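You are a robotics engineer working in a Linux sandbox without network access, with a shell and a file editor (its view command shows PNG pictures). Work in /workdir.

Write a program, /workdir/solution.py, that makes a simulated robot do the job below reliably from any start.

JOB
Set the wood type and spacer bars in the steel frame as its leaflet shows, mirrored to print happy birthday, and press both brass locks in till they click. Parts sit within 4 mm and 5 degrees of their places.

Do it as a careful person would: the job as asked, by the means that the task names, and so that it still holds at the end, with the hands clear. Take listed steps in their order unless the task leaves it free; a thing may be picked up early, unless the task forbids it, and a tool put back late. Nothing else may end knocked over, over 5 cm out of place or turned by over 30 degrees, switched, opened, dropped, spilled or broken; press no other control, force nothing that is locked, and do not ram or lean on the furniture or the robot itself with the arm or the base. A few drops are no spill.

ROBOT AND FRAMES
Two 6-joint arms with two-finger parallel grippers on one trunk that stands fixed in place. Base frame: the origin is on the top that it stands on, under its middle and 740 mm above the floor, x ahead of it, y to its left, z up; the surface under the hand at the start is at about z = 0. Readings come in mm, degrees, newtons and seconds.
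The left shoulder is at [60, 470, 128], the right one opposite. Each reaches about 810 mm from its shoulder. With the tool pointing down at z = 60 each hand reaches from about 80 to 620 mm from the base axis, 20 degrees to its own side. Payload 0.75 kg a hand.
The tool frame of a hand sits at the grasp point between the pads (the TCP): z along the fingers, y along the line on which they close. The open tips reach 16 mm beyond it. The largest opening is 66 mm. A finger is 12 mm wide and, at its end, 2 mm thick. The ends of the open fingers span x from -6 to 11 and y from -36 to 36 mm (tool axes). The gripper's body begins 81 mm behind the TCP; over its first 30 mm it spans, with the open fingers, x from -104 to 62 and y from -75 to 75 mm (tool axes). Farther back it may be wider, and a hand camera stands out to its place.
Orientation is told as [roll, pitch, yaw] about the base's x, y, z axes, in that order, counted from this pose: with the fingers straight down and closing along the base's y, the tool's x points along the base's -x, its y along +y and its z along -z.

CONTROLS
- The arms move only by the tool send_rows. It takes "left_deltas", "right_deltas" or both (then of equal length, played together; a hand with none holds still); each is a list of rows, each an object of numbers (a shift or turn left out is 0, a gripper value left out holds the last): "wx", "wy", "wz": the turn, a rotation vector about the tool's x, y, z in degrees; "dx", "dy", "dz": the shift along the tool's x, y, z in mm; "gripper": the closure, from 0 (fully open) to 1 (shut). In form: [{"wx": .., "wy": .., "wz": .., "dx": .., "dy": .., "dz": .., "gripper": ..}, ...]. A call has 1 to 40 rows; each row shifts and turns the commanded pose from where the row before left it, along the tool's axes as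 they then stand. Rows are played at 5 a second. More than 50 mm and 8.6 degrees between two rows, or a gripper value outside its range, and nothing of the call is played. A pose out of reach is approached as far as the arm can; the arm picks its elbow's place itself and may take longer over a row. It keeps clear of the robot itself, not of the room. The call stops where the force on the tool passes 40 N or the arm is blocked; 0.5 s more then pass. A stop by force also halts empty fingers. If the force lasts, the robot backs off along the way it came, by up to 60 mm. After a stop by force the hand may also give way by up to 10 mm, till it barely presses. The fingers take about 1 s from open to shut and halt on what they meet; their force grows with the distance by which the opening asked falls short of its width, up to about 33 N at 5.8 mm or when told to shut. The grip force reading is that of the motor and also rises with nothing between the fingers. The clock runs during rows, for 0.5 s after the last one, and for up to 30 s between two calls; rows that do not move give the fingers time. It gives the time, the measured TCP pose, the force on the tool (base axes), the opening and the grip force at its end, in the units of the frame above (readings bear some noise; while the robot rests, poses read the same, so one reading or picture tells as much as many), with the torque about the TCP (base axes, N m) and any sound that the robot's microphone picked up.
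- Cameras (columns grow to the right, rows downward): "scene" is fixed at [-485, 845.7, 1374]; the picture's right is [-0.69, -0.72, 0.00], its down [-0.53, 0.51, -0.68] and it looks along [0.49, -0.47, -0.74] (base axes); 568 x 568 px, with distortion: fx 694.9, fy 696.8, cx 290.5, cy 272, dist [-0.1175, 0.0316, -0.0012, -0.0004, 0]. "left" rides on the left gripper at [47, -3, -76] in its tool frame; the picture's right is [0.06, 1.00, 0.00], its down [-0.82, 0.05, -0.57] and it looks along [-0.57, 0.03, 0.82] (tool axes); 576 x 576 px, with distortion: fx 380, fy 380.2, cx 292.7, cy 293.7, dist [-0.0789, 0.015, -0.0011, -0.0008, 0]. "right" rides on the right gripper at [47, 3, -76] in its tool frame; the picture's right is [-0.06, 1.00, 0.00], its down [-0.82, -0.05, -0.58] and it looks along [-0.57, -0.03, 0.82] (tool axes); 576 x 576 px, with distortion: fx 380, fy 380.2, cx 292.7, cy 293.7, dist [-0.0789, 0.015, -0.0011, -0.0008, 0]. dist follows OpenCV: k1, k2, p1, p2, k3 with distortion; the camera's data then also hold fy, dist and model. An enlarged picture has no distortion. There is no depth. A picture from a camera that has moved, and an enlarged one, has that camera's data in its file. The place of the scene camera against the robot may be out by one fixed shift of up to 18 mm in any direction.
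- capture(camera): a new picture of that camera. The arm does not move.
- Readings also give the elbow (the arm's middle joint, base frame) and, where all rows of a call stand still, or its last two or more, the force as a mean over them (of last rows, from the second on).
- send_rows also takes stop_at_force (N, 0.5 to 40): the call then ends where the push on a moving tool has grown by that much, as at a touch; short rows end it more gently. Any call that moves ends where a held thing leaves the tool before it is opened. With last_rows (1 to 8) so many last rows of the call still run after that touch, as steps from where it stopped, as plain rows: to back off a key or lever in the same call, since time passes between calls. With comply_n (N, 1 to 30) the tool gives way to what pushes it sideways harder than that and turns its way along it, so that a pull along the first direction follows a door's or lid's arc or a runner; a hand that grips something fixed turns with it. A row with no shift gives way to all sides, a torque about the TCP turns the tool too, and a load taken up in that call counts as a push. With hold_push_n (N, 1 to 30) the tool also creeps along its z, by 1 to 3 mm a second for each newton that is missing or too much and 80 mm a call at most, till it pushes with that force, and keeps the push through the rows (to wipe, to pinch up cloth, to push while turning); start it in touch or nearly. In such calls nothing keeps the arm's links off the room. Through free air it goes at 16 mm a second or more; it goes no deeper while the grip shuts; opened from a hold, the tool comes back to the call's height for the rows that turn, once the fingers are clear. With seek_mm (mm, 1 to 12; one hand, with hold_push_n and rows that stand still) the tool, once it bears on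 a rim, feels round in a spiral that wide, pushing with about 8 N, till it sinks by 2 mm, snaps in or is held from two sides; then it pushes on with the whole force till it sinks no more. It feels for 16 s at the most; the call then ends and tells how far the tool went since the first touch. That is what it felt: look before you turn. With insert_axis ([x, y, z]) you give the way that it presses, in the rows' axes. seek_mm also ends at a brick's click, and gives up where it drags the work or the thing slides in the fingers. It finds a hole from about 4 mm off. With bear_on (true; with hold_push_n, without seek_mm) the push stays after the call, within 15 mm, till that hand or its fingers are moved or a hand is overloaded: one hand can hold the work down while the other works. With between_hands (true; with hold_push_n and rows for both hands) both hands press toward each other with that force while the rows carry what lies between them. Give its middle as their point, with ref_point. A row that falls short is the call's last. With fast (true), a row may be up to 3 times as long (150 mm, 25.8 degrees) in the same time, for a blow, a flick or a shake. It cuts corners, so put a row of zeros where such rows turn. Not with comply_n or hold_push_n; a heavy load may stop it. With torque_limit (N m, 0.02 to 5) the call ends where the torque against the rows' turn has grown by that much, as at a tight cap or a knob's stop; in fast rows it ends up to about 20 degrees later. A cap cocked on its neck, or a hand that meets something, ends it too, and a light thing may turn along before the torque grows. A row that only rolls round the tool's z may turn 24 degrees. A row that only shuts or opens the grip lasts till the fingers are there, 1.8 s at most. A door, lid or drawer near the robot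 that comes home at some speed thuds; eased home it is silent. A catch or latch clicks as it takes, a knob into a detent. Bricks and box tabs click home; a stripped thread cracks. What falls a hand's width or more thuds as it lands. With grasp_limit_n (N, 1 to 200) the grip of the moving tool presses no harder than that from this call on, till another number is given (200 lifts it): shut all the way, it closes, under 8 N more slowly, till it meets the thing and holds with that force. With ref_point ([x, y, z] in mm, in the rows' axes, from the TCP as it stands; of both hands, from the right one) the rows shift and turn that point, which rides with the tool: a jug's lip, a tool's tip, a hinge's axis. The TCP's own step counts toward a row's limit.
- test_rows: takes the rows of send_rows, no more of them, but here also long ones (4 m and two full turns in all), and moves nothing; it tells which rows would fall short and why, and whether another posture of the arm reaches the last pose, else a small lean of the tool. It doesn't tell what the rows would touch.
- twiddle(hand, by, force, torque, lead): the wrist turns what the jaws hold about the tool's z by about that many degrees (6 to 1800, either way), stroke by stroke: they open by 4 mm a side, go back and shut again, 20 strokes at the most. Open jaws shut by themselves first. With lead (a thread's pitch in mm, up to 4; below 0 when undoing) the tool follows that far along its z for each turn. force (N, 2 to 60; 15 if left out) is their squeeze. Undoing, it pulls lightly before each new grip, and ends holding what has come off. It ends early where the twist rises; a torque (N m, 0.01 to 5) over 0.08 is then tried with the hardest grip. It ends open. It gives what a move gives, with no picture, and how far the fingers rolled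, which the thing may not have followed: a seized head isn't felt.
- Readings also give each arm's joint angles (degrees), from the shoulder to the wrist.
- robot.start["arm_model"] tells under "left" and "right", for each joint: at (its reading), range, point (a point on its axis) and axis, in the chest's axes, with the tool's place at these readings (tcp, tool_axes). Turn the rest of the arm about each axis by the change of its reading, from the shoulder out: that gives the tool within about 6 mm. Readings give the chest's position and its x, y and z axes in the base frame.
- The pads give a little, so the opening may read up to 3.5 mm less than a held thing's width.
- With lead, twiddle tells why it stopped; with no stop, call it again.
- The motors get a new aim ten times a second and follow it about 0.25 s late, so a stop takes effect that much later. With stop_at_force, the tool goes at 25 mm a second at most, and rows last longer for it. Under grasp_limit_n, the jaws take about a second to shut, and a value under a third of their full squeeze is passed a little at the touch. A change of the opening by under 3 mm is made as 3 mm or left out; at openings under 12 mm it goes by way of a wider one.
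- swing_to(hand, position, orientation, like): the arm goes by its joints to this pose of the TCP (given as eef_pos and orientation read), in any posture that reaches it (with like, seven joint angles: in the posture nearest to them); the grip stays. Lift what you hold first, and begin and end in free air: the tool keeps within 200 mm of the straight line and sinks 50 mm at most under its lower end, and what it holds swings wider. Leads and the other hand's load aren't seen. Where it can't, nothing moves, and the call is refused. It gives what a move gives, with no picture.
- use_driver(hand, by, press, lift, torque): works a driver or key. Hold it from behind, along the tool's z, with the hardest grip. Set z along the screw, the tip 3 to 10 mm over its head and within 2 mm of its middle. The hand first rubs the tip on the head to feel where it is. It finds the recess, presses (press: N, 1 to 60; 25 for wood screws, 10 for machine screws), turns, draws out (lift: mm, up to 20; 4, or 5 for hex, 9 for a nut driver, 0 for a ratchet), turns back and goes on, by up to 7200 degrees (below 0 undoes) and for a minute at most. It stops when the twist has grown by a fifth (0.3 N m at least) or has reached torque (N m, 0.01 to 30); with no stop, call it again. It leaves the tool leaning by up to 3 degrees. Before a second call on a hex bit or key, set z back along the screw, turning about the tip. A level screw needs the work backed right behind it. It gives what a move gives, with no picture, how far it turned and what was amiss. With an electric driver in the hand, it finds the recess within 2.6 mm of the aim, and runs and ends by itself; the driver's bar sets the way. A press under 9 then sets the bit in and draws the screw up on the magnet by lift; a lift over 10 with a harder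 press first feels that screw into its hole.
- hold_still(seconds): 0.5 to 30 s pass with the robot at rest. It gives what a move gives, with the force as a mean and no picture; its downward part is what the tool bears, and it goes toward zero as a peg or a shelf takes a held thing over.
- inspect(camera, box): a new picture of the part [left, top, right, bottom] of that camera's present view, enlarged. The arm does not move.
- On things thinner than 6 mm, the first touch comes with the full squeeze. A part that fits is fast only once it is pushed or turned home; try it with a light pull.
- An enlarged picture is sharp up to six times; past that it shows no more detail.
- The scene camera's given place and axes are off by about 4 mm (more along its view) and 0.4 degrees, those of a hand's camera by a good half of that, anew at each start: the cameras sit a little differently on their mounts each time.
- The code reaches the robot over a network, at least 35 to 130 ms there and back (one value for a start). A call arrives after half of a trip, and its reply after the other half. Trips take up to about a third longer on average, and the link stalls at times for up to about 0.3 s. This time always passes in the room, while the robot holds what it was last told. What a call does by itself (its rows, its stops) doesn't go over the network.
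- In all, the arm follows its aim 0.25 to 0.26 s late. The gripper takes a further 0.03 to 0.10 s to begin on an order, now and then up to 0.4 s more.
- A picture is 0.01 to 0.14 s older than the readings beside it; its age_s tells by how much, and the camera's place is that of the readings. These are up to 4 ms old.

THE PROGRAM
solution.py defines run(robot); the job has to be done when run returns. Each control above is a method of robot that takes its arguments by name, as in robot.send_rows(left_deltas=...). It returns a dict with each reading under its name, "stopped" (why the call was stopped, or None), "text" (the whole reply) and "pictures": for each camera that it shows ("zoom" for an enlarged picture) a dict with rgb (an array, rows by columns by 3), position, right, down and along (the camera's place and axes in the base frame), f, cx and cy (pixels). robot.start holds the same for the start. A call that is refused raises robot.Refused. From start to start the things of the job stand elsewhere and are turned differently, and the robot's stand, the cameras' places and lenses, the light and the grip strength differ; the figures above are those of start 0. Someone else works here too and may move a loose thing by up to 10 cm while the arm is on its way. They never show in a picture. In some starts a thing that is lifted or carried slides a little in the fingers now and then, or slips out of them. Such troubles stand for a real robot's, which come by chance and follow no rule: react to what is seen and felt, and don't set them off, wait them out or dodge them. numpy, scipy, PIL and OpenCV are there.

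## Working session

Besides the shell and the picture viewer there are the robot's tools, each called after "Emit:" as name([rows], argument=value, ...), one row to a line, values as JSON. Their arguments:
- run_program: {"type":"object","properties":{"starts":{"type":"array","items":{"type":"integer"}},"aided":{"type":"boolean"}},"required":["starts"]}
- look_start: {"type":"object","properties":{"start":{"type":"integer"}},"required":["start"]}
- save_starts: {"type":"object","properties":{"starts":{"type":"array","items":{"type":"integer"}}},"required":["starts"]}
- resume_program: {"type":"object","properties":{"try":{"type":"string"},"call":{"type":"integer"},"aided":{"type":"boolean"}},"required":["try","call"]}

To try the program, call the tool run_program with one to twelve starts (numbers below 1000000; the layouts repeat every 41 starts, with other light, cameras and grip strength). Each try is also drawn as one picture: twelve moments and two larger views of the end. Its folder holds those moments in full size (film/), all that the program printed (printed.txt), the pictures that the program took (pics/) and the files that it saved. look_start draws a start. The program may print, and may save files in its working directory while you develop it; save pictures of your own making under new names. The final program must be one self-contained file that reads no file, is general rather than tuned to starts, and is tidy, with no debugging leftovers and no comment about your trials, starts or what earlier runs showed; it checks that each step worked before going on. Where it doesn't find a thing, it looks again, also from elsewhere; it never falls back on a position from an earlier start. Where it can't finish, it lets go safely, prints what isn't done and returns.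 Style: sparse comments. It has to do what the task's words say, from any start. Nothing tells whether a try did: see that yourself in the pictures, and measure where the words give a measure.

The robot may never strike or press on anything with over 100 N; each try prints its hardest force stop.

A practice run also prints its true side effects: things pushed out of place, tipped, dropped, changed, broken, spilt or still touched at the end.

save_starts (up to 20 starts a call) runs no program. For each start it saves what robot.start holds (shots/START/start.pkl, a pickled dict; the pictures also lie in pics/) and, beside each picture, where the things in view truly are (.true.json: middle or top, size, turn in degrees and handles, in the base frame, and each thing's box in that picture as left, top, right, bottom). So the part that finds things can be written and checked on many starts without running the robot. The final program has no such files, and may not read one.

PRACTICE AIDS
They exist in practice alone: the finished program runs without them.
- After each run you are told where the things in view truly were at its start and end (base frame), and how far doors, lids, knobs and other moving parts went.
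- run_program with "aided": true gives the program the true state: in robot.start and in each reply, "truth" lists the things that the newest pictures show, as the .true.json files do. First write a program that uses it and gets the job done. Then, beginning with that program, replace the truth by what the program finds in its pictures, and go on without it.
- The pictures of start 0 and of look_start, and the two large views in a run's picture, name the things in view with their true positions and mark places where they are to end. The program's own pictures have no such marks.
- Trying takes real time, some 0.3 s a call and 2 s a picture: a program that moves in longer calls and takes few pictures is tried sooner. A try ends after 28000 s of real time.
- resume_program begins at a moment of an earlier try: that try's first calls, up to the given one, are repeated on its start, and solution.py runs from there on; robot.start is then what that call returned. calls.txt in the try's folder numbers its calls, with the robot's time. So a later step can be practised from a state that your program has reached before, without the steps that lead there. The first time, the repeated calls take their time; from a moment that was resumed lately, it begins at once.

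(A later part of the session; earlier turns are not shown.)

```bash
cd /workdir/w; wc -l src/*.py; cat src/a_geom.py src/b_shapes.py
```

```text
  129 src/a_geom.py
  132 src/b_shapes.py
  177 src/c_view.py
  243 src/c_wfind.py
  257 src/d_arm.py
  265 src/e_bench.py
  290 src/f_fetch.py
  435 src/g_job.py
 1928 total
import contextlib
import copy
import itertools

import cv2
import numpy as np
from numpy.lib.stride_tricks import sliding_window_view
from numpy.linalg import inv, norm
from scipy.spatial.transform import Rotation

cv2.setNumThreads(1)


class Failure(Exception):
    """The job cannot be finished."""


class Mishap(Exception):
    """A step went wrong and is to be tried again."""


def Rx(deg):
    c, s = np.cos(np.radians(deg)), np.sin(np.radians(deg))
    return np.array([[1, 0, 0], [0, c, -s], [0, s, c]])


def Ry(deg):
    c, s = np.cos(np.radians(deg)), np.sin(np.radians(deg))
    return np.array([[c, 0, s], [0, 1, 0], [-s, 0, c]])


def Rz(deg):
    c, s = np.cos(np.radians(deg)), np.sin(np.radians(deg))
    return np.array([[c, -s, 0], [s, c, 0], [0, 0, 1]])


EYE = np.eye(3)
DOWN = np.diag([-1.0, 1.0, -1.0])


def pose(R=EYE, p=(0, 0, 0)):
    T = np.eye(4)
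    T[:3, :3], T[:3, 3] = R, p
    return T


def shift(x=0, y=0, z=0):
    return pose(EYE, (x, y, z))


def apply(T, P):
    return np.asarray(P, float) @ T[:3, :3].T + T[:3, 3]


def turn(deg):
    return cv2.Rodrigues(np.radians(np.asarray(deg, float)))[0]


def twist(v):
    return pose(turn(v[3:]), v[:3])


def untwist(T):
    return np.r_[T[:3, 3], Rotation.from_matrix(T[:3, :3]).as_rotvec(degrees=True)]


def heading(T):
    return np.degrees(np.arctan2(T[1, 0] - T[0, 1], T[0, 0] + T[1, 1]))


def level(T, z):
    return pose(Rz(heading(T)), (*T[:2, 3], z))


def unit(v):
    return v / (norm(v, axis=-1, keepdims=True) + 1e-12)


def angle(a, b):
    return np.degrees(np.arccos(np.clip(unit(a) @ unit(b), -1, 1)))


def span(x0, x1, y0, y1, z0, z1):
    """A box as (pose, half sizes)."""
    return shift((x0 + x1) / 2, (y0 + y1) / 2, (z0 + z1) / 2), np.abs([x1 - x0, y1 - y0, z1 - z0]) / 2


def moved(T, boxes):
    return [(T @ B, half) for B, half in boxes]


def grid(*axes):
    return np.array(list(itertools.product(*axes)), float)


CORNERS = grid(*[(-1, 1)] * 3)


def corners(box):
    return apply(box[0], CORNERS * box[1])


def distance(P, box):
    """Signed distance of points from a box."""
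    d = np.abs((P - box[0][:3, 3]) @ box[0][:3, :3]) - box[1]
    return norm(np.maximum(d, 0), axis=-1) + np.minimum(d.max(-1), 0)


def hidden(P, eye, boxes):
    out = np.zeros(len(P), bool)
    for T, half in boxes:
        a = (P - T[:3, 3]) @ T[:3, :3]
        d = (eye - P) @ T[:3, :3] + 1e-9
        t1, t2 = (0.15 - half - a) / d, (half - 0.15 - a) / d
        near, far = np.minimum(t1, t2).max(1), np.maximum(t1, t2).min(1)
        out |= (near < far) & (far > 0) & (near < 1)
    return out


def along(segments, step):
    """Points and directions sampled along line segments."""
    P, D = [], []
    for a, b in np.asarray(segments, float):
        n = max(1, round(norm(b - a) / step))
        P.append(a + np.outer((np.arange(n) + 0.5) / n, b - a))
        D.append(np.tile(unit(b - a), (n, 1)))
    return np.vstack(P), np.vstack(D)




# Measures in mm. A part's x runs up its letter, its z out of its face; its origin is the body's middle.
ROWS = (("flower", "Y", "P", "P", "A", "H", "flower"), ("Y", "A", "D", "H", "T", "R", "I", "B"))
WIDTHS = dict(flower=28, H=22, A=24, P=20, Y=20, B=21, I=12, R=22, T=19, D=22)
SLAB = 9.0
FLOOR, RIM = 5.0, 15.0
FAR, SIDE, TEETH, NEAR, NOTCH = 66.7, 82.0, -54.7, -68.8, (17.0, 63.0)
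OUTER = (80.6, 96.0)
WOOD, INK, BRASS, ORANGE = range(8, 12)


def bowl(stem, tip, top, bottom):
    r = min((top - bottom) / 2, 8.5)
    a = np.radians(np.arange(0, 181, 12))
    arc = np.column_stack([tip + r * (1 - np.sin(a)), np.where(a < np.pi / 2, top - r, bottom + r) + r * np.cos(a)])
    return [(stem, top), *arc, (stem, bottom)]


def stem(u):
    return [(u, -18), (u, 18)]


GLYPHS = dict(
    H=[stem(-7.1), stem(7.1), [(-7, 0), (7, 0)]],
    I=[stem(0)],
    T=[stem(0), [(-9, 12.6), (9, 12.6)]],
    Y=[[(-7, 18), (0, -2), (7, 18)], [(0, -2), (0, -18)]],
    A=[[(-8.5, -18), (0, 16), (8.5, -18)], [(-5, -6.2), (5, -6.2)]],
    P=[stem(6), bowl(6, -5.7, 12.6, -1.6)],
    R=[stem(7), bowl(7, -6.7, 12.6, -0.5), [(-0.3, -0.5), (-7.7, -18)]],
    B=[stem(6.5), bowl(6.5, -5.5, 12.6, 0.6), bowl(6.5, -6.5, 0.6, -12.6)],
    D=[stem(7), bowl(7, -7, 12.6, -12.6)],
)


def ink_of(name, half, k=8):
    """The dark marks on a part's face, drawn at k pixels per mm as seen from above."""
    mid = np.array([half[1], half[0]]) * k
    im = np.zeros((2 * mid[::-1]).astype(int) + 1, np.uint8)

    def px(uv):
        return np.round(mid + np.multiply(uv, (k, -k))).astype(np.int32)

    if name == "flower":
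        for r, size, a in [(0, 2.7, 0)] + [(7.1, 3.15, np.radians(30 + 60 * i)) for i in range(6)]:
            cv2.circle(im, px((r * np.cos(a), r * np.sin(a))).tolist(), round(size * k), 1, -1)
    elif name in GLYPHS:
        cv2.polylines(im, [px(line) for line in GLYPHS[name]], False, 1, round(3.7 * k))
        im[:5 * k // 2] = im[-5 * k // 2:] = im[:, :2 * k] = im[:, -2 * k:] = 0
    return im, lambda p: ((mid - p) / k)[..., ::-1]


class Shape:
    """A thing's edges (points P, directions D) and its solid boxes."""

    def __init__(self, segments, solids, step):
        self.P, self.D = along(segments, step)
        self.solids = solids


class Part(Shape):
    def __init__(self, name, size, relief, colour):
        self.name, self.half, self.colour = name, np.array(size) / 2, colour
        self.kind = name if name in ("bar", "lock") else "block"
        self.twofold = name in ("flower", "H", "I", "bar", "lock")
        self.bulk = shift(z=relief / 2), self.half + (0, 0, relief / 2)
        ends = CORNERS * self.half
        segments = [(a, b) for a, b in itertools.combinations(ends, 2) if (a != b).sum() == 1]
        super().__init__(segments, [(shift(), self.half)], 4 if name == "bar" else 2)
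        self.rim = along(segments, 8 if name == "bar" else 4)
        self.body = len(self.P)
        ink, to_mm = ink_of(name, self.half)
        top = self.half[2] + relief
        for c in cv2.findContours(ink, cv2.RETR_LIST, cv2.CHAIN_APPROX_NONE)[0]:
            xy = to_mm(c[:, 0])
            d = np.roll(xy, -5, 0) - np.roll(xy, 5, 0)
            keep = [i for i in range(8, len(xy), 20) if norm(d[i]) > 1.1]
            self.P = np.vstack([self.P, np.column_stack([xy[keep], np.full(len(keep), top)])])
            self.D = np.vstack([self.D, np.column_stack([unit(d[keep]), np.zeros(len(keep))])])
        spots = []
        for axis, s in itertools.product(range(3), (-1, 1)):
            if (axis, s) == (2, 1) and ink.any():
                continue
            grids = [np.linspace(-h + 2.5, h - 2.5, max(2, round(h / 4))) for h in self.half]
            grids[axis] = [s * self.half[axis]]
            face = list(itertools.product(*grids))
            spots += [(*p, *(s * EYE[axis]), 4 * self.half.prod() / self.half[axis] / len(face), colour) for p in face]
        for area, z, kind, least in ((ink, top, INK, 9), (1 - ink, top - relief / 3, colour, 11)) if ink.any() else ():
            depth = cv2.distanceTransform(np.pad(area, 1), cv2.DIST_L2, 3)[1:-1, 1:-1]
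            found = []
            while depth.max() >= min(least, 1.2 * 8 * relief + 1):
                v, u = np.unravel_index(depth.argmax(), depth.shape)
                found.append(to_mm(np.array([u, v])))
                cv2.circle(depth, (int(u), int(v)), 30, 0, -1)
            spots += [(*p, z, 0, 0, 1, area.sum() / 64 / len(found), kind) for p in found]
        self.spots = np.array(spots)
        uv = grid(*(np.arange(12, n - 8, 10) for n in ink.shape[::-1])).astype(int)
        self.pattern = cv2.blur(ink.astype(np.float32), (7, 7))[uv[:, 1], uv[:, 0]]
        self.face = np.column_stack([to_mm(uv), np.full(len(uv), top)])

    def drop(self, R):
        """How far the part reaches below its origin when turned by R."""
        return -corners((pose(R) @ self.bulk[0], self.bulk[1]))[:, 2].min()


def frame_shape():
    (X, Y), (n0, n1) = OUTER, NOTCH
    half = [(FAR, SIDE), (TEETH, SIDE), (TEETH, n1), (NEAR, n1), (NEAR, n0), (TEETH, n0)]
    inner = half + [(x, -y) for x, y in half[::-1]]
    segments = []
    for ring, low in (([(X, Y), (X, -Y), (-X, -Y), (-X, Y)], 0), (inner, FLOOR)):
        segments += [((*a, z), (*b, z)) for a, b in zip(ring, ring[1:] + ring[:1]) for z in (low, RIM)]
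    walls = [(FAR, X, -Y, Y), (-X, NEAR, -Y, Y), (-X, X, SIDE, Y), (-X, X, -Y, -SIDE),
             (-X, TEETH, -n0, n0), (-X, TEETH, n1, Y), (-X, TEETH, -Y, -n1)]
    return Shape(segments, [span(*w, 0, RIM) for w in walls] + [span(-X, X, -Y, Y, 0, FLOOR)], 4)


def finger_shape(opening, length=45):
    segments = []
    for s in (-1, 1):
        y, z = s * opening / 2, 16 - length
        back = y + s * 0.04 * length
        segments += [((-1.5, y, 16), (8.6, y, 16)), ((-1.5, y, 16), (-1.5 - 0.17 * length, back, z)),
                     ((8.6, y + s * 1.5, 16), (8.6 + 0.24 * length, y + s * (1.5 + 0.32 * length), z))]
    return Shape(segments, [], 1.5)


FRAME = frame_shape()
PARTS = {name: Part(name, (34, w, 20), 3, WOOD) for name, w in WIDTHS.items()}
PARTS["bar"] = Part("bar", (17, 162, 15), 0, ORANGE)
PARTS["lock"] = Part("lock", (13, 45, 22), 0, BRASS)
```

```bash
cd /workdir/w; cat src/f_fetch.py
```

```text
def above(T, height):
    return shift(z=height) @ T


def pad_at(R, point):
    """The tool pose with axes R that has the middle of its pads' ends at a point."""
    return pose(R, point) @ shift(-3.8, 0, -11)


def leaning(side, tilt):
    """Tool axes that close along x and lean to the arm's own side, with the camera looking down."""
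    return Rz(90 * side) @ Ry(tilt) @ DOWN


def inset(part, R, height):
    """How far toward +y the pads have to lie so that no finger juts out over the block set before."""
    edges = np.array([(x, 0, 16 - d) for d in range(25) for x in (-1.5 - 0.17 * d, 8.6 + 0.24 * d)])
    P = apply(pad_at(R, (0, 0, height)), edges)
    return max(0, 2 - part.half[1] - P[P[:, 2] < part.half[2] + 0.5, 1].min())


def strain(arm, q, T):
    """How awkward a posture is: twisted, stretched out, or close to the arm's own foot."""
    near = 205 - norm((T[:3, 3] - 100 * T[:3, 2] - arm.shoulder)[:2])
    return abs(q[3]) / 25 + abs(q[5]) / 100 + max(0, 42 - q[2], q[2] - 142) / 2 + max(0, near) / 3 - arm.side * T[1, 3] / 40


class Grasp:
    def __init__(self, arm, thing, T, G, opening):
        self.arm, self.thing, self.part, self.G, self.opening, self.rest = arm, thing, thing.part, G, opening, None
        self.T, self.tries = T @ G, 0
        self.width = 2 * np.abs(G[:3, 1]) @ thing.part.half


class Fetcher(Bench):
    """Gets a part into a hand the way it has to be held, setting it down and turning it first where needed."""

    def __init__(self, robot):
        super().__init__(robot)
        self.tried = []

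    def opening_for(self, arm, T, width, obstacles, least, ease=0):
        if arm.reaches(T, ease) is None or arm.reaches(above(T, 60), ease) is None:
            return None
        for gap in (16, 11, 7):
            opening = min(width + gap, 66)
            if all(obstacles.room(above(T, z), opening) > least for z in (0, 14, 35)):
                return opening
        return None

    def direct_grasps(self, thing, place, obstacles, least, ease=0):
        """Grasps with which a part can be set in its place."""
        part, options = thing.part, []
        for arm, flip, tilt in itertools.product(self.arms, (0, 180)[:1 + part.twofold], (25, 18, 32, 10)):
            R, top = leaning(arm.side, tilt), part.half[2]
            if part.kind == "bar":
                pads = [(abs(y - 36) / 4, (0, arm.side * y, top - 3)) for y in (36, 48, 24)]
            elif part.kind == "lock":
                pads = [(0, (0, 0, top - 3))]
            else:
                pads = [(3 * k + 0.8 * inset(part, R, z), (0, inset(part, R, z), z)) for k, z in enumerate((top - 4.5, top - 2.5))]
            for cost, pad in pads:
                T, G = thing.T @ pose(Rz(flip)), pad_at(R, pad)
                q = arm.reaches(T @ G, ease)
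                if q is not None:
                    options.append((cost + abs(tilt - 24) / 4 + strain(arm, q, T @ G) - (arm is self.active), arm, T, G))
        for _, arm, T, G in sorted(options, key=lambda o: o[0]):
            if all(arm.reaches(place @ shift(y=-12 * arm.side, z=z) @ G, 8) is not None for z in (0, 60)):
                opening = self.opening_for(arm, T @ G, 2 * part.half[0], obstacles, least, ease)
                if opening:
                    yield Grasp(arm, thing, T, G, opening)

    def other_grasps(self, thing, obstacles, flips, least, ease=0):
        """Grasps for moving a part, each with the part's axis that is to point up afterwards."""
        part, k = thing.part, np.abs(thing.T[2, :3]).argmax()
        up, options = EYE[k] * np.sign(thing.T[2, k]), []
        height = np.abs(up) @ part.half
        slides = (0, -25, 25, -50, 50) if part.kind == "bar" else (0,)
        skews = (0,) if flips else (0, 13, -13) if part.kind == "bar" else (0, 20, -20)
        for axis, s in itertools.product(range(3), (-1, 1)):
            if axis == k or part.half[axis] > 26:
                continue
            y = s * EYE[axis]
            x = np.cross(y, -up)
            turns = [(new, tilt) for new, tilts in ((x, (-50, -55, -45)), (-x, (40, 35, 45))) for tilt in tilts if new[2] > up[2]]
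            for new, tilt in turns if flips else [(up, t) for t in (0, 15, -15, 30, -30, -45, -55)]:
                for arm, lift, slide, skew in itertools.product(self.arms, (0, 3, 6), slides, skews):
                    pad = up * (max(9.5 - height if flips else height - 6, 0) + lift) + x * slide
                    if pad @ up > height - (1 if flips else -1):
                        continue
                    T = thing.T @ pose(turn(skew * (x if part.kind == "bar" else up)))
                    G = pad_at(np.column_stack([x, y, -up]) @ Ry(tilt), pad)
                    q = arm.reaches(T @ G, ease)
                    if q is not None:
                        cost = 1.5 * lift + abs(slide) / 5 + abs(skew) / 2 + 2 * (axis > 0) + strain(arm, q, T @ G)
                        options.append((cost + (abs(tilt + 5) - 45 if flips else tilt) ** 2 / 150, arm, T, G, new))
        for _, arm, T, G, new in sorted(options, key=lambda o: o[0]):
            across = np.abs((T @ G)[:3, 1] @ thing.T[:3, :3]) @ part.bulk[1]
            opening = self.opening_for(arm, T @ G, 2 * across, obstacles, least, ease)
            if opening:
                yield Grasp(arm, thing, T, G, opening), new

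    def resting_places(self, grasp, up, obstacles):
        """Free places and turns on the slab where a grasp can leave its part with the given axis up."""
        arm, part = grasp.arm, grasp.thing.part
        R = next(R for R in RESTS.values() if (R @ up)[2] > 0.9)
        x0, x1, y0, y1 = self.slab
        spots = grid(np.arange(x0 + 35, x1 - 60, 25), np.arange(y0 + 35, y1 - 30, 25), (SLAB + 45,))
        clutter = Obstacles([t.box for t in self.things if t is not grasp.thing] + moved(self.frame, FRAME.solids))
        free = clutter.gaps(spots - (0, 0, 32)).min(0)
        cost = norm(spots[:, :2] - (290, 170 * arm.side), axis=1) / 6 - np.minimum(free, 75)
        used = []
        for spot in spots[np.argsort(cost)]:
            if len(used) < 10 and all(norm(spot - u) > 55 for u in used):
                used.append(spot)
                poses = [pose(Rz(a) @ R, (*spot[:2], SLAB + part.drop(R))) for a in range(0, 360, 15)]
                joints = [(arm.reaches(T @ grasp.G, 3), T) for T in poses]
                for _, T in sorted([(abs(q[3]) + abs(q[5]) / 5, T) for q, T in joints if q is not None], key=lambda c: c[0]):
                    if clutter.clearance(apply(T, part.rim[0])) > 15 and self.opening_for(arm, T @ grasp.G, grasp.width, obstacles, 0.8):
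                        yield T

    def plan(self, thing, place):
        """The next grasp on a thing's way to its place; one that can't set it there has a place to rest it."""
        obstacles = self.obstacles(thing)
        for least in (0.8, -1.5, -5):
            if thing.upright:
                for grasp in self.direct_grasps(thing, place, obstacles, least):
                    if self.allowed(grasp):
                        return grasp
            for flips in (False,) if thing.upright else (True, False):
                grasps = self.other_grasps(thing, obstacles, flips, least - 0.8 * flips)
                for grasp, up in itertools.islice(filter(lambda g: self.allowed(g[0]), grasps), 5):
                    for T in itertools.islice(self.resting_places(grasp, up, obstacles), 60):
                        if all(self.handy(Thing(thing.part, pose(Rz(a) @ T[:3, :3], T[:3, 3])), place, obstacles) for a in (-6, 6)):
                            grasp.rest = T
                            return grasp
        return None

    def handy(self, thing, place, obstacles):
        """Whether a thing is easily taken on from where it lies."""
        if thing.upright:
            grasps = self.direct_grasps(thing, place, obstacles, 3, 7)
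        else:
            grasps = (grasp for grasp, _ in self.other_grasps(thing, obstacles, True, 0.8, 7))
        return any(not g.arm.cramped(g.arm.joints(g.T)) for g in grasps)

    def allowed(self, grasp):
        """Whether a grasp has not been tried in vain, and keeps clear enough of the robot's own body."""
        arm, T = grasp.arm, grasp.T
        if sum(norm(untwist(inv(old) @ T)) < 14 for old in self.tried) > 1:
            return False
        if not arm.cramped(arm.joints(T)):
            return True
        self.use(arm)
        inward = shift(*5 * unit((arm.shoulder - T[:3, 3]) * (1, 1, 0))) @ T
        return self.route(arm, above(T, 60), 66, [above(T, 30), T, inward]) is not None

    def choose(self, name):
        """The thing to go for next: the part itself, or else whatever may turn out to be it."""
        part = PARTS[name]

        def rank(t):
            if t.part is part and (t.upright or part.kind != "block"):
                return 3 - t.tries + min(t.strength, 1.2) * 1.5 + t.upright / 2 + t.strength / 100
            if t.part.kind == part.kind == "block" and not t.upright:
                return 2.5 - t.tries - abs(t.part.half[1] - part.half[1]) / 100 + (t.score > 85)
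            return -9 if t.close else 1.5 - t.tries - t.sure - t.score / 1000

        best = max(self.things, key=rank, default=None)
        return best if best and rank(best) > 0.5 else None

    def inspect(self, thing, grasp):
        """Looks closely at a thing, and returns what lies there now."""
        view = None
        if thing.upright and grasp and grasp.T[2, 2] < -0.7 and grasp.T[2, 0] > -0.1 and not thing.tries:
            self.travel(grasp.arm, above(grasp.T, 60), 66)
            view = grasp.arm.view()
        else:
            arm = grasp.arm if grasp else self.nearest_arm(thing.p)
            far = 200 if thing.part.kind == "bar" else 160
            toward = EYE[2] + 0.35 * thing.tries * Rz(130 * thing.tries)[:, 0]
            if not thing.upright:
                face = thing.T[:3, 2]
                sides = [toward + 0.75 * s * face for s in (1, -1)]
                toward = min(sides, key=lambda d: next(self.outlooks(arm, thing.p, far, d), (99,))[0] - 4 * d @ face)
            view = self.look(arm, thing.p, far, toward)
        if view is None:
            thing.tries += 1
            return None
        found = self.notice(view, thing.p, 140 if thing.part.kind == "bar" else 100, thing)
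        seen = next((t for t in found if t.overlaps(thing)), None)
        if seen:
            seen.tries, seen.close = thing.tries, True
        elif thing in self.things:
            thing.tries += 1
        else:
            self.search_near(thing.p)
        return seen

    def search_near(self, p):
        view = self.look(self.nearest_arm(p), np.array([p[0], p[1], 20.0]), 290)
        if view:
            self.notice(view, p, 200)

    def pick(self, grasp):
        arm, thing = grasp.arm, grasp.thing
        thing.tries, thing.close = thing.tries + 1, False
        self.tried.append(grasp.T)
        if arm is not self.active or norm(untwist(inv(arm.T) @ above(grasp.T, 60)) / (2, 2, 2, 1, 1, 1)) > 12:
            self.travel(arm, above(grasp.T, 60), grasp.opening)
        arm.settle([above(grasp.T, 45), grasp.opening, above(grasp.T, 17)])
        arm.glide([grasp.T, 0], 6, touching=True)
        if abs(arm.opening - grasp.width + 1) > 4:
            arm.glide([grasp.opening, above(grasp.T, 60)], 12)
            return False
        self.things.remove(thing)
        arm.held = grasp
        arm.glide([above(grasp.T, 60)], 12)
        return True

    def check_grip(self, arm, view):
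        """Fits the held part, which may have slid between the pads. Returns its box."""
        part, A = arm.held.part, np.kron(np.eye(2), arm.held.G[:3, :3])
        cov = A @ doubt(3, 0.7, 3, 1.5, 4, 1.5) @ A.T
        pads = moved(view.tool, [span(-4, 12, s * (arm.opening / 2 + 1), s * (arm.opening / 2 + 9), -30, 16) for s in (-1, 1)])
        bare = view.unmasked()
        fit = track(bare, part, view.tool @ inv(arm.held.G), cov, pads)
        if fit.quality < 0.62:
            slid = [view.tool @ shift(z=11) @ pose(Ry(a), (x, 0, z - 11)) @ inv(arm.held.G)
                    for x, z, a in grid(range(-8, 9, 4), range(-4, 13, 4), range(-24, 25, 8))]
            fits = [bare.fit(part, T, cov, (8, 5, 3, 2, 1.5, 1), pads) for T in slid]
            fit = max([fit] + [f for f in fits if f.quality > fit.quality + 0.1], key=lambda f: f.match.sum())
        if fit.quality > 0.4:
            arm.held.G = inv(fit.T) @ view.tool
        arm.held.quality = fit.quality
        return Thing(part, view.tool @ inv(arm.held.G)).box

    def let_go(self, arm, gap):
        arm.held, here = None, arm.T
        arm.glide([min(arm.opening + gap, 66), above(here, 24), 66, above(here, 55)], 8)

    def set_down(self, arm, T):
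        grasp, part = arm.held, arm.held.part
        self.travel(arm, above(T @ arm.held.G, 40))
        self.check_grip(arm, arm.view())
        arm.settle([above(T @ arm.held.G, 12)], 3)
        arm.glide([above(T @ arm.held.G, -3)], 4, touching=True)
        thing = Thing(part, T, grasp.thing.score)
        self.things.append(thing)
        self.let_go(arm, 12)
        return thing

    def put_aside(self, arm):
        """Leaves the held part on the slab, whichever way up is nearest."""
        grasp, obstacles = arm.held, self.obstacles()
        ups = np.vstack([EYE, -EYE])
        for up in sorted(ups, key=lambda up: up @ grasp.G[:3, 2] - 0.2 * up[2])[:2]:
            for T in self.resting_places(grasp, up, obstacles):
                return self.set_down(arm, T)
        raise Failure(f"there is no place to leave the {grasp.part.name}")

    def fetch(self, name, place):
        """Returns the arm that holds the named part, ready to be set in its place, or None."""
        if self.active.held:
            return self.active
        searches, staged, self.tried = 0, None, self.tried[-6:]
        for _ in range(30):
            thing, staged = staged or self.choose(name), None
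            if thing is None:
                searches += 1
                if searches > 2:
                    break
                for arm in self.arms:
                    for view in self.survey_views(arm, searches):
                        self.notice(view, view.eye, 250)
                continue
            wanted = thing.part.name == name or thing.part.kind == PARTS[name].kind and not thing.upright
            seen = self.inspect(thing, self.plan(thing, place) if wanted else None)
            if seen is None or not (seen.part.name == name or seen.part.kind == PARTS[name].kind and not seen.upright):
                continue
            grasp = self.plan(seen, place) if seen.lead > 6 or seen.tries > 1 else None
            if grasp is None:
                seen.tries += 1
            elif self.pick(grasp):
                if grasp.rest is None:
                    return grasp.arm
                staged = self.set_down(grasp.arm, grasp.rest)
        return None
```

```bash
cd /workdir/w; cat src/g_job.py
```

```text
SETBACK = 10.0
NUDGES = np.array([pose(Rz(a), (x, y, 0)) for x, y, a in grid(np.arange(-9, 9.1, 1.5), np.arange(-7.5, 7.6, 1.5), range(-20, 21, 5))])


def slots():
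    """The leaflet's parts in order, with their poses in the frame; each row starts from the -y wall."""
    out, x = [], FAR
    for names in (["bar"], ROWS[0][::-1], ["bar"], ROWS[1][::-1], ["bar"]):
        y = -81.0 - (len(names) > 1)
        for part in (PARTS[name] for name in names):
            out.append(Thing(part, shift(x - part.half[0], y + part.half[1], FLOOR + part.half[2])))
            y += 2 * part.half[1]
        x -= 2 * part.half[0]
    lock = PARTS["lock"]
    return out + [Thing(lock, shift((NEAR + TEETH) / 2, s * np.mean(NOTCH), FLOOR + lock.half[2])) for s in (-1, 1)]


SLOTS = slots()
LAST_BAR = SLOTS[-3]


def error(thing):
    return untwist(inv(thing.slot.T) @ thing.T)


class Checker(Fetcher):
    """Looks into the frame, and takes out what lies there amiss."""

    def __init__(self, robot):
        super().__init__(robot)
        self.astray, self.unfelt = False, None
        self.missing, self.strays, self.clicked = [], [], []

    def sight(self, arm):
        """A picture over the frame. Returns it with the frame's pose as this hand sees it, and updates the grip."""
        view = arm.view()
        others = self.set_parts() + ([self.check_grip(arm, view)] if arm.held else [])
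        A = adjoint(inv(self.frame) @ view.T)
        fit = track(view, FRAME, self.frame, A @ arm.camera_doubt(arm.q) @ A.T + doubt(2, 2, 0.1, 0.01, 0.01, 0.7), others)
        if fit.quality < 0.45:
            self.astray = True
            raise Mishap("the frame is not where it was")
        self.frame = level(fit.T, SLAB)
        return view, fit.T

    def find_frame(self):
        arm = self.active
        for far, toward in ((300, EYE[2]), (330, np.array([-0.3, 0.3 * arm.side, 1]))):
            view = self.look(arm, self.frame[:3, 3], far, toward)
            fit = view and search_frame(view, self.frame[:2, 3])
            if fit and fit.quality > 0.45:
                self.frame, self.astray = level(fit.T, SLAB), False
                return

    def overlook(self, arm, x, y, z, R=None):
        """A picture from a hand pose over the frame, or from as near to it as the arm gets."""
        R = leaning(arm.side, 25) if R is None else R
        poses = [self.frame @ pose(R, (x + d, y + arm.side * d, z)) for d in range(0, 100, 10)]
        self.travel(arm, next((T for T in poses if arm.reaches(T, 4) is not None), poses[-1]), 66)
        return self.sight(arm)

    def measure(self, view, F, thing):
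        """Fits a set part anew. Tells whether it stands flat in the frame, or None if too little of it shows."""
        part, T = thing.part, F @ level(thing.T, thing.slot.p[2])
        if view.sees(apply(T, part.rim[0])).mean() < (0.5 if part.kind == "bar" else 0.8):
            return None
        others = [Thing(t.part, F @ t.T).box for t in self.placed if t is not thing] + moved(F, FRAME.solids)
        if part.kind == "block":
            match, seen = view.letter_match(part, T @ NUDGES)
            match *= np.minimum(seen + 0.3, 1)
            if match.max() < 0.62:
                return False
            fit = view.fit(part, T @ NUDGES[match.argmax()], doubt(1, 1, 0.2, 0.3, 0.3, 3), (2, 1.5, 1, 1), others)
        else:
            fit = track(view, part, T, doubt(2, 2, 0.2, 0.3, 0.3, 3), others)
        thing.quality = fit.quality
        if fit.quality > 0.46:
            thing.T = inv(F) @ fit.T
        return bool(fit.quality > 0.46)

    def review(self, things):
        """Measures set parts from high above, and from nearer where need be. Returns those that are amiss."""
        arm, amiss = self.active, []

        def unproven(things, *spot):
            view, F = self.overlook(arm, *spot)
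            return [t for t in things if not self.measure(view, F, t)]

        doubtful = unproven(things, -5, 0, 140) if things else []
        while doubtful:
            thing = doubtful[0]
            for R in (leaning(arm.side, 25), Rx(-20 * arm.side) @ DOWN):
                if thing in doubtful:
                    doubtful = unproven(doubtful, *thing.p[:2], 95, R)
            if thing in doubtful:
                amiss.append(doubtful.pop(0))
        return amiss

    def row(self, slot=None):
        """The set parts in a slot's row; by default, in the row begun last."""
        return [t for t in self.placed if t.slot.p[0] == (slot or self.placed[-1].slot).p[0]]

    def verify(self, things):
        for thing in self.review([t for t in things if t not in self.clicked]):
            if thing.part.kind == "bar":
                self.unfelt = thing
            else:
                self.unset(thing)
            raise Mishap(f"the {thing.part.name} does not stand as it should")

    def unset(self, thing):
        """Gives up a set part, and the blocks set after it in its row."""
        later = self.placed[self.placed.index(thing) + 1:] if thing.part.kind == "block" else []
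        self.placed = [t for t in self.placed if t is not thing and t not in later]
        self.missing.append(thing.part)
        loose = [Thing(t.part, self.frame @ t.T, 150) for t in later]
        self.things += loose
        self.strays += loose

    def stray_in(self, view, F, part, near=None):
        """A part that lies anyhow in or on the frame, sought where its colour shows and no known thing accounts for that."""
        finder = Finder(view, F[:2, 3], 200, None)
        heights = np.full((finder.size,) * 2, SLAB, np.float32)
        for B, half in sorted(moved(self.frame, FRAME.solids) + self.set_parts(), key=lambda b: b[0][2, 3] + b[1][2]):
            top = corners((B, half - (1.5, 1.5, 0)))
            cv2.fillConvexPoly(heights, cv2.convexHull(np.round(top[:, :2] - finder.origin).astype(np.int32)), top[:, 2].max())

        def drop(T):
            ray = (T[:, :3, 3] - view.eye) / (T[:, 2:3, 3] - view.eye[2])
            middles = view.eye + ray[:, None] * (np.arange(SLAB + 6, SLAB + 60, 2)[:, None] - view.eye[2])
            P = middles[:, :, None] + (part.rim[0][::2] @ T[:, :3, :3].transpose(0, 2, 1))[:, None]
            free = (P[..., 2] > sample(heights, P[..., :2] - finder.origin, cv2.INTER_NEAREST) - 1.5).all(2)
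            T = T.copy()
            T[:, :3, 3] = middles[np.arange(len(T)), free.argmax(1)]
            return T

        if near is None:
            patch = (finder.maps[part.colour] > 0.1) * finder.outline(moved(F, [span(-112, 112, -128, 128, 0, RIM)])[0])
            sound = [Thing(t.part, F @ t.T) for t in self.placed if t.part.kind == part.kind and self.measure(view, F, t) is not False]
            for thing in sound + self.things:
                patch[cv2.dilate(finder.outline(thing.box), np.ones((5, 5))) > 0] = 0
            patch, seeds = cv2.GaussianBlur(patch.astype(np.float32), (0, 0), 7), []
            while patch.max() > 0.15 and len(seeds) < 4:
                seeds.append(np.array(np.unravel_index(patch.argmax(), patch.shape)[::-1]))
                cv2.circle(patch, seeds[-1].tolist(), 20, 0, -1)
        else:
            seeds = [np.round(finder.flat(near))]
        found = [finder.fallen(part, uv, drop) for uv in seeds]
        return max((t for t in found if t.strength > (0.4 if near is None else 0.25)), key=lambda t: t.score, default=None)

    def find_stray(self, part):
        arm = self.active
        stray = self.stray_in(*self.overlook(arm, -5, 0, 150), part)
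        if stray is None and self.look(arm, self.frame[:3, 3], 260, np.array([-0.35, 0.2 * arm.side, 1])):
            stray = self.stray_in(*self.sight(arm), part)
        if stray:
            self.things.append(stray)
            self.strays.append(stray)
        return stray

    def lifting(self, thing):
        obstacles = self.obstacles(thing)
        grasps = (grasp for least in (0.8, -1.5, -4) for grasp, _ in self.other_grasps(thing, obstacles, False, least))
        return next(filter(self.allowed, grasps), None)

    def clear_out(self):
        """Takes one step toward a frame that holds nothing but well set parts."""
        if self.missing:
            self.find_stray(self.missing[-1])
            self.missing.pop()
        else:
            stray = next((t for t in self.strays[::-1] if self.lifting(t)), None)
            if stray is None:
                raise Failure(f"the {self.strays[-1].part.name} lies amiss in the frame and cannot be gripped")
            grasp = self.lifting(stray)
            self.travel(grasp.arm, above(grasp.T, 60), 66)
            seen = self.stray_in(*self.sight(grasp.arm), stray.part, stray.p)
            self.strays.remove(stray)
            self.missing.append(stray.part)
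            if seen and seen.overlaps(stray):
                stray.T = seen.T
                grasp = self.lifting(stray)
            try:
                taken = seen and grasp and self.pick(grasp)
            finally:
                self.things = [t for t in self.things if t is not stray]
            if not taken:
                raise Mishap(f"the stray {stray.part.name} was not caught")
            self.missing.pop()
            grasp.tries = 3
            self.put_aside(grasp.arm)
        if not self.missing and not self.strays:
            self.verify(self.row())


class Job(Checker):
    def lower(self, arm, P, ways, free_height=26):
        """Takes the held part along poses given as (x, y, z, roll, yaw) from P, feeling its way. Returns where it got to."""

        def hand(F, x, y, z, roll=0, yaw=0):
            return F @ P @ pose(Rz(yaw) @ Rx(roll), (x, y, z)) @ arm.held.G

        x, y, z, *turns = ways[0]
        self.travel(arm, hand(self.frame, x, y, max(z, free_height) + 14, *turns))
        _, F = self.sight(arm)
        arm.settle([hand(F, x, y, max(z, free_height), *turns)])
        for way in ways:
            arm.glide([hand(F, *way)], 6 if way is ways[0] else 3, touching=True)
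            reached = (inv(F @ P) @ arm.T @ inv(arm.held.G))[:3, 3]
            if reached[2] > max(way[2], 0) + 10:
                raise Mishap(f"the {arm.held.part.name} does not go down")
        return reached

    def leave(self, arm, slot, P):
        """Lets go of a part in the frame, and looks whether it and its row stand as they should."""
        thing = Thing(slot.part, level(P, slot.p[2]), slot=slot)
        self.placed.append(thing)
        self.unfelt = thing if slot.part.kind == "bar" else None
        self.let_go(arm, 7)
        view, F = self.sight(arm)
        if slot.part.kind != "bar":
            self.verify([t for t in self.row(slot) if self.measure(view, F, t) is False or t is thing and not t.quality])
        elif slot is not LAST_BAR and self.measure(view, F, thing) and thing.quality > 0.68:
            self.unfelt = None

    def set_block(self, arm, slot):
        row, P = self.row(slot), shift(-SETBACK) @ slot.T
        gap = float(np.clip(error(row[-1])[1], 0, 10)) if row else 0
        if slot.p[1] + slot.part.half[1] > 78:
            ways = [(0, 5 + gap, 14), (0, -3, 14), (0, -1.5, -2.5)]
        else:
            ways = [(0, 6 + gap, 2.5), (0, -3, 2), (0, -2, -2.5)]
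        reached = self.lower(arm, P, ways)
        if reached[2] > 5.5:
            raise Mishap(f"the {slot.part.name} does not go down")
        self.leave(arm, slot, P @ shift(*reached))

    def set_bar(self, arm, slot):
        """The far end goes in first and against the wall. The last bar leaves no room for a finger, so its near end drops."""
        s = arm.side
        if slot is LAST_BAR:
            P, ways = slot.T, [(-6, 4, 30, 8, 1.5), (-6, 4, 19, 8, 1.5), (1, 4, 18, 8, 1.5), (1, 4, 12, 8, 1), (1.5, -7, 12, 8, 0)]
        else:
            x = min([FAR] + [t.p[0] - t.part.half[0] for t in self.placed]) - SETBACK - slot.part.half[0]
            P, ways = shift(x, 0, slot.p[2]), [(0, 4, 10, 5, 0), (0, -4, 9.5, 5, 0), (0, -2, -2, 0, 0)]
        reached = self.lower(arm, P, [np.multiply(way, (1, s, 1, s, s)) for way in ways], 38 if slot is LAST_BAR else 32)
        if reached[2] > max(ways[-1][2], 0) + 5.5 or s * reached[1] < -4.5:
            raise Mishap("the bar does not go in")
        self.leave(arm, slot, P @ shift(reached[0]))

    def set_lock(self, arm, slot):
        s = arm.side
        ways = [(-3, 4, 10.5, 9), (4, 4, 9, 9), (3, 4, 3.5, 9), (3, -5, 2.5, 9), (2, -4, 0, 3), (0.5, -1.5, -2.5, 0)]
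        self.lower(arm, slot.T, [np.multiply(way, (1, s, 1, s)) for way in ways], 28)
        self.leave(arm, slot, slot.T)

    def poking(self, arm, point):
        """How an arm's shut fingers have to lean to push at a point of the frame with their tips, if it can."""
        for cost, (lean, roll) in enumerate(((18, 20), (18, 32), (12, 38), (6, 38), (0, 38))):
            T = pose(Rx(-roll * arm.side) @ Ry(-lean) @ DOWN, point) @ shift(1.5, 0, -16)
            if all(arm.reaches(self.frame @ shift(*d) @ T, 4) is not None for d in ((0, 0, -10), (0, 0, 30), (26, 0, 0))):
                return max(cost, 2), T
        return 99, None

    def stroke(self, strokes, prefer=None):
        """Draws the shut fingertips from each start along its way, lifting them in between. Returns their heights at the ends."""
        todo, heights = list(strokes), []
        while todo:
            costs = {arm: [self.poking(arm, start)[0] for start, _ in todo] for arm in self.arms}
            arm = min(self.arms, key=lambda a: (costs[a][0], sum(costs[a]), a is not (prefer or self.active)))
            if costs[arm][0] == 99:
                raise Failure("the set parts are out of reach")
            batch = [todo.pop(0) for _ in itertools.takewhile(lambda cost: cost <= costs[arm][0], costs[arm])]
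            _, F = self.overlook(arm, *batch[0][0][:2], 100, Rx(-20 * arm.side) @ DOWN)
            path = [0]
            for start, way in batch:
                tip, lift = self.poking(arm, start)[1], max(38 - start[2], 5)
                arm.settle(path + [F @ above(tip, lift)], 3)
                arm.glide([F @ tip, F @ shift(*way) @ tip], 4, touching=True)
                here = inv(F) @ arm.T
                heights.append(apply(here, fingers(0))[:, 2].min())
                back = shift(*-4 * unit(np.array(way, float))) @ here
                path = [F @ back, F @ above(back, tip[2, 3] + lift - back[2, 3])]
            arm.glide(path + [above(path[-1], 15), 66], 8)
        return heights

    def seat(self, bar):
        """Feels whether both ends of a bar are down, and coaxes them in if not."""
        x, top = bar.p[0], FLOOR + 2 * bar.part.half[2]
        for _ in range(4):
            sides = self.active.side, -self.active.side
            heights = np.array(self.stroke([((x + 4, 50 * s, top + 24), (0, 0, -28)) for s in sides])) - top
            if heights.max() > 16 or heights.min() < -3.5 and self.review([bar]):
                break
            if heights.max() < 4.5:
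                self.unfelt = None
                return
            s = sides[heights.argmax()]
            self.stroke([((x - 22, y * s, RIM + 3.5), (19, 0, 0)) for y in (72, -72)])
            self.stroke([((x + 4, 93 * s, top + 4), (0, -16 * s, 0))], self.arms[s < 0])
        self.unfelt = None
        self.unset(bar)
        raise Mishap("a bar does not lie as it should")

    def close_up(self):
        """Pushes the row or bar set last, and all ahead of it, against the far wall."""
        front = self.row()
        for beyond in (6, 8, 11):
            behind = [t for t in front[::-1] if error(t)[0] < -1.7]
            if not behind:
                return
            self.stroke([((t.p[0] - t.part.half[0] - 6, t.p[1], FLOOR + (6 if t.part.kind == "bar" else 15)),
                          (6 - error(t)[0] + beyond, 0, 0)) for t in behind])
            for thing in self.placed:
                thing.T = shift(-error(thing)[0]) @ thing.T if thing in behind or thing not in front else thing.T
            self.verify(front)
        if min(error(t)[0] for t in front) < -3:
            raise Mishap("the set parts do not close up")

    def press(self, lock):
        """Presses on a lock with the shut fingers, harder and harder till it clicks."""
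        top = (*lock.p[:2], FLOOR + 2 * lock.part.half[2])
        arms = sorted(self.arms, key=lambda a: -a.side * apply(self.frame, lock.p)[1])
        for arm, lean in itertools.product(arms, (0, 8, 16)):
            tip = pose(Ry(lean) @ Rz(90 * arm.side) @ Ry(8) @ DOWN, top) @ shift(-3.5, 0, -16)
            if all(arm.reaches(self.frame @ above(tip, z), 5) is not None for z in (-35, 70)):
                break
        self.travel(arm, self.frame @ above(tip, 70), 66)
        _, F = self.sight(arm)
        arm.settle([0, F @ above(tip, 16)])
        before = arm.clicks
        for depth in (12, 20, 27, 33):
            arm.glide([F @ above(tip, -depth)], 4, touching=True)
            raised = (inv(F) @ arm.T - tip)[2, 3] > 5
            if arm.clicks > before or raised:
                break
        if arm.clicks > before:
            self.clicked.append(lock)
        arm.glide([F @ above(tip, 10), F @ above(tip, 30), 66, F @ above(tip, 70)], 8)
        if lock not in self.clicked:
            lock.tries += 1
            if raised or lock.tries > 1:
                self.unset(lock)
            raise Mishap("a lock does not click")

    def advance(self):
        slot = next((s for s in SLOTS if all(t.slot is not s for t in self.placed)), None)
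        if self.slab is None:
            self.explore()
        elif self.missing or self.strays:
            self.clear_out()
        elif self.unfelt:
            self.seat(self.unfelt)
        elif slot is None:
            self.press(next(t for t in self.placed[-2:] if t not in self.clicked))
        else:
            if self.placed and not self.active.held and (slot is LAST_BAR or slot.part.kind == "block" and not self.row(slot)):
                self.close_up()
            arm = self.fetch(slot.part.name, self.frame @ slot.T)
            if arm:
                dict(block=self.set_block, bar=self.set_bar, lock=self.set_lock)[slot.part.kind](arm, slot)
            elif not self.find_stray(slot.part):
                raise Failure(f"no {slot.part.name} could be found and taken")

    def rise(self):
        arm = self.active
        clear = above(arm.T, 85 - arm.T[2, 3])
        if arm.T[2, 3] < 80 and arm.reaches(clear) is not None:
            arm.glide([clear], 8)

    def recover(self):
        arm = self.active
        self.rise()
        if self.astray:
            self.find_frame()
        if arm.held:
            arm.held.tries += 1
            if arm.held.rest is not None or arm.held.tries > 1:
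                self.put_aside(arm)
                self.verify([] if self.missing or self.strays else self.row())
        if arm.lost:
            lost, arm.lost, known = arm.lost, None, list(self.things)
            self.missing.append(lost.part)
            self.search_near(lost.p)
            new = [t for t in self.things if t.part.kind == lost.part.kind and t.strength > 0.6 and not any(t.overlaps(k) for k in known)]
            if new and distance(lost.p, moved(self.frame, [span(-82, 82, -98, 98, 0, 300)])[0]) > 25:
                self.missing.pop()

    def work(self):
        troubled, mishaps = False, 0
        while len(self.clicked) < 2:
            try:
                if troubled:
                    self.recover()
                troubled = False
                self.advance()
            except Mishap as mishap:
                troubled, mishaps = True, mishaps + 1
                print("Trying again:", mishap)
                if mishaps > 20:
                    raise Failure(mishap)

    def withdraw(self):
        """Leaves the hands empty and clear."""
        for _ in range(3):
            with contextlib.suppress(Mishap, Failure):
                self.rise()
                if self.active.held:
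                    self.put_aside(self.active)
                    self.rise()
                return

    def shortcomings(self):
        """What is not done, after a last look at the frame."""
        out = [f"the {s.part.name} is not set" for s in SLOTS if all(t.slot is not s for t in self.placed)]
        out += ["a lock has not clicked"] * (2 - len(self.clicked))
        try:
            amiss = self.review(self.placed)
        except Mishap as mishap:
            return out + [f"the last check failed: {mishap}"]
        amiss += [t for t in self.placed if t not in amiss and (norm(error(t)[:2]) > 4 or abs(error(t)[5]) > 5)]
        return out + [f"the {t.part.name} looks out of place" for t in amiss]


def run(robot):
    job = Job(robot)
    try:
        job.work()
    except Exception as reason:
        print("Stopped:", reason)
    job.withdraw()
    left = job.shortcomings()
    print("Not done: " + "; ".join(left) if left else "The type is set and both locks have clicked.")
```

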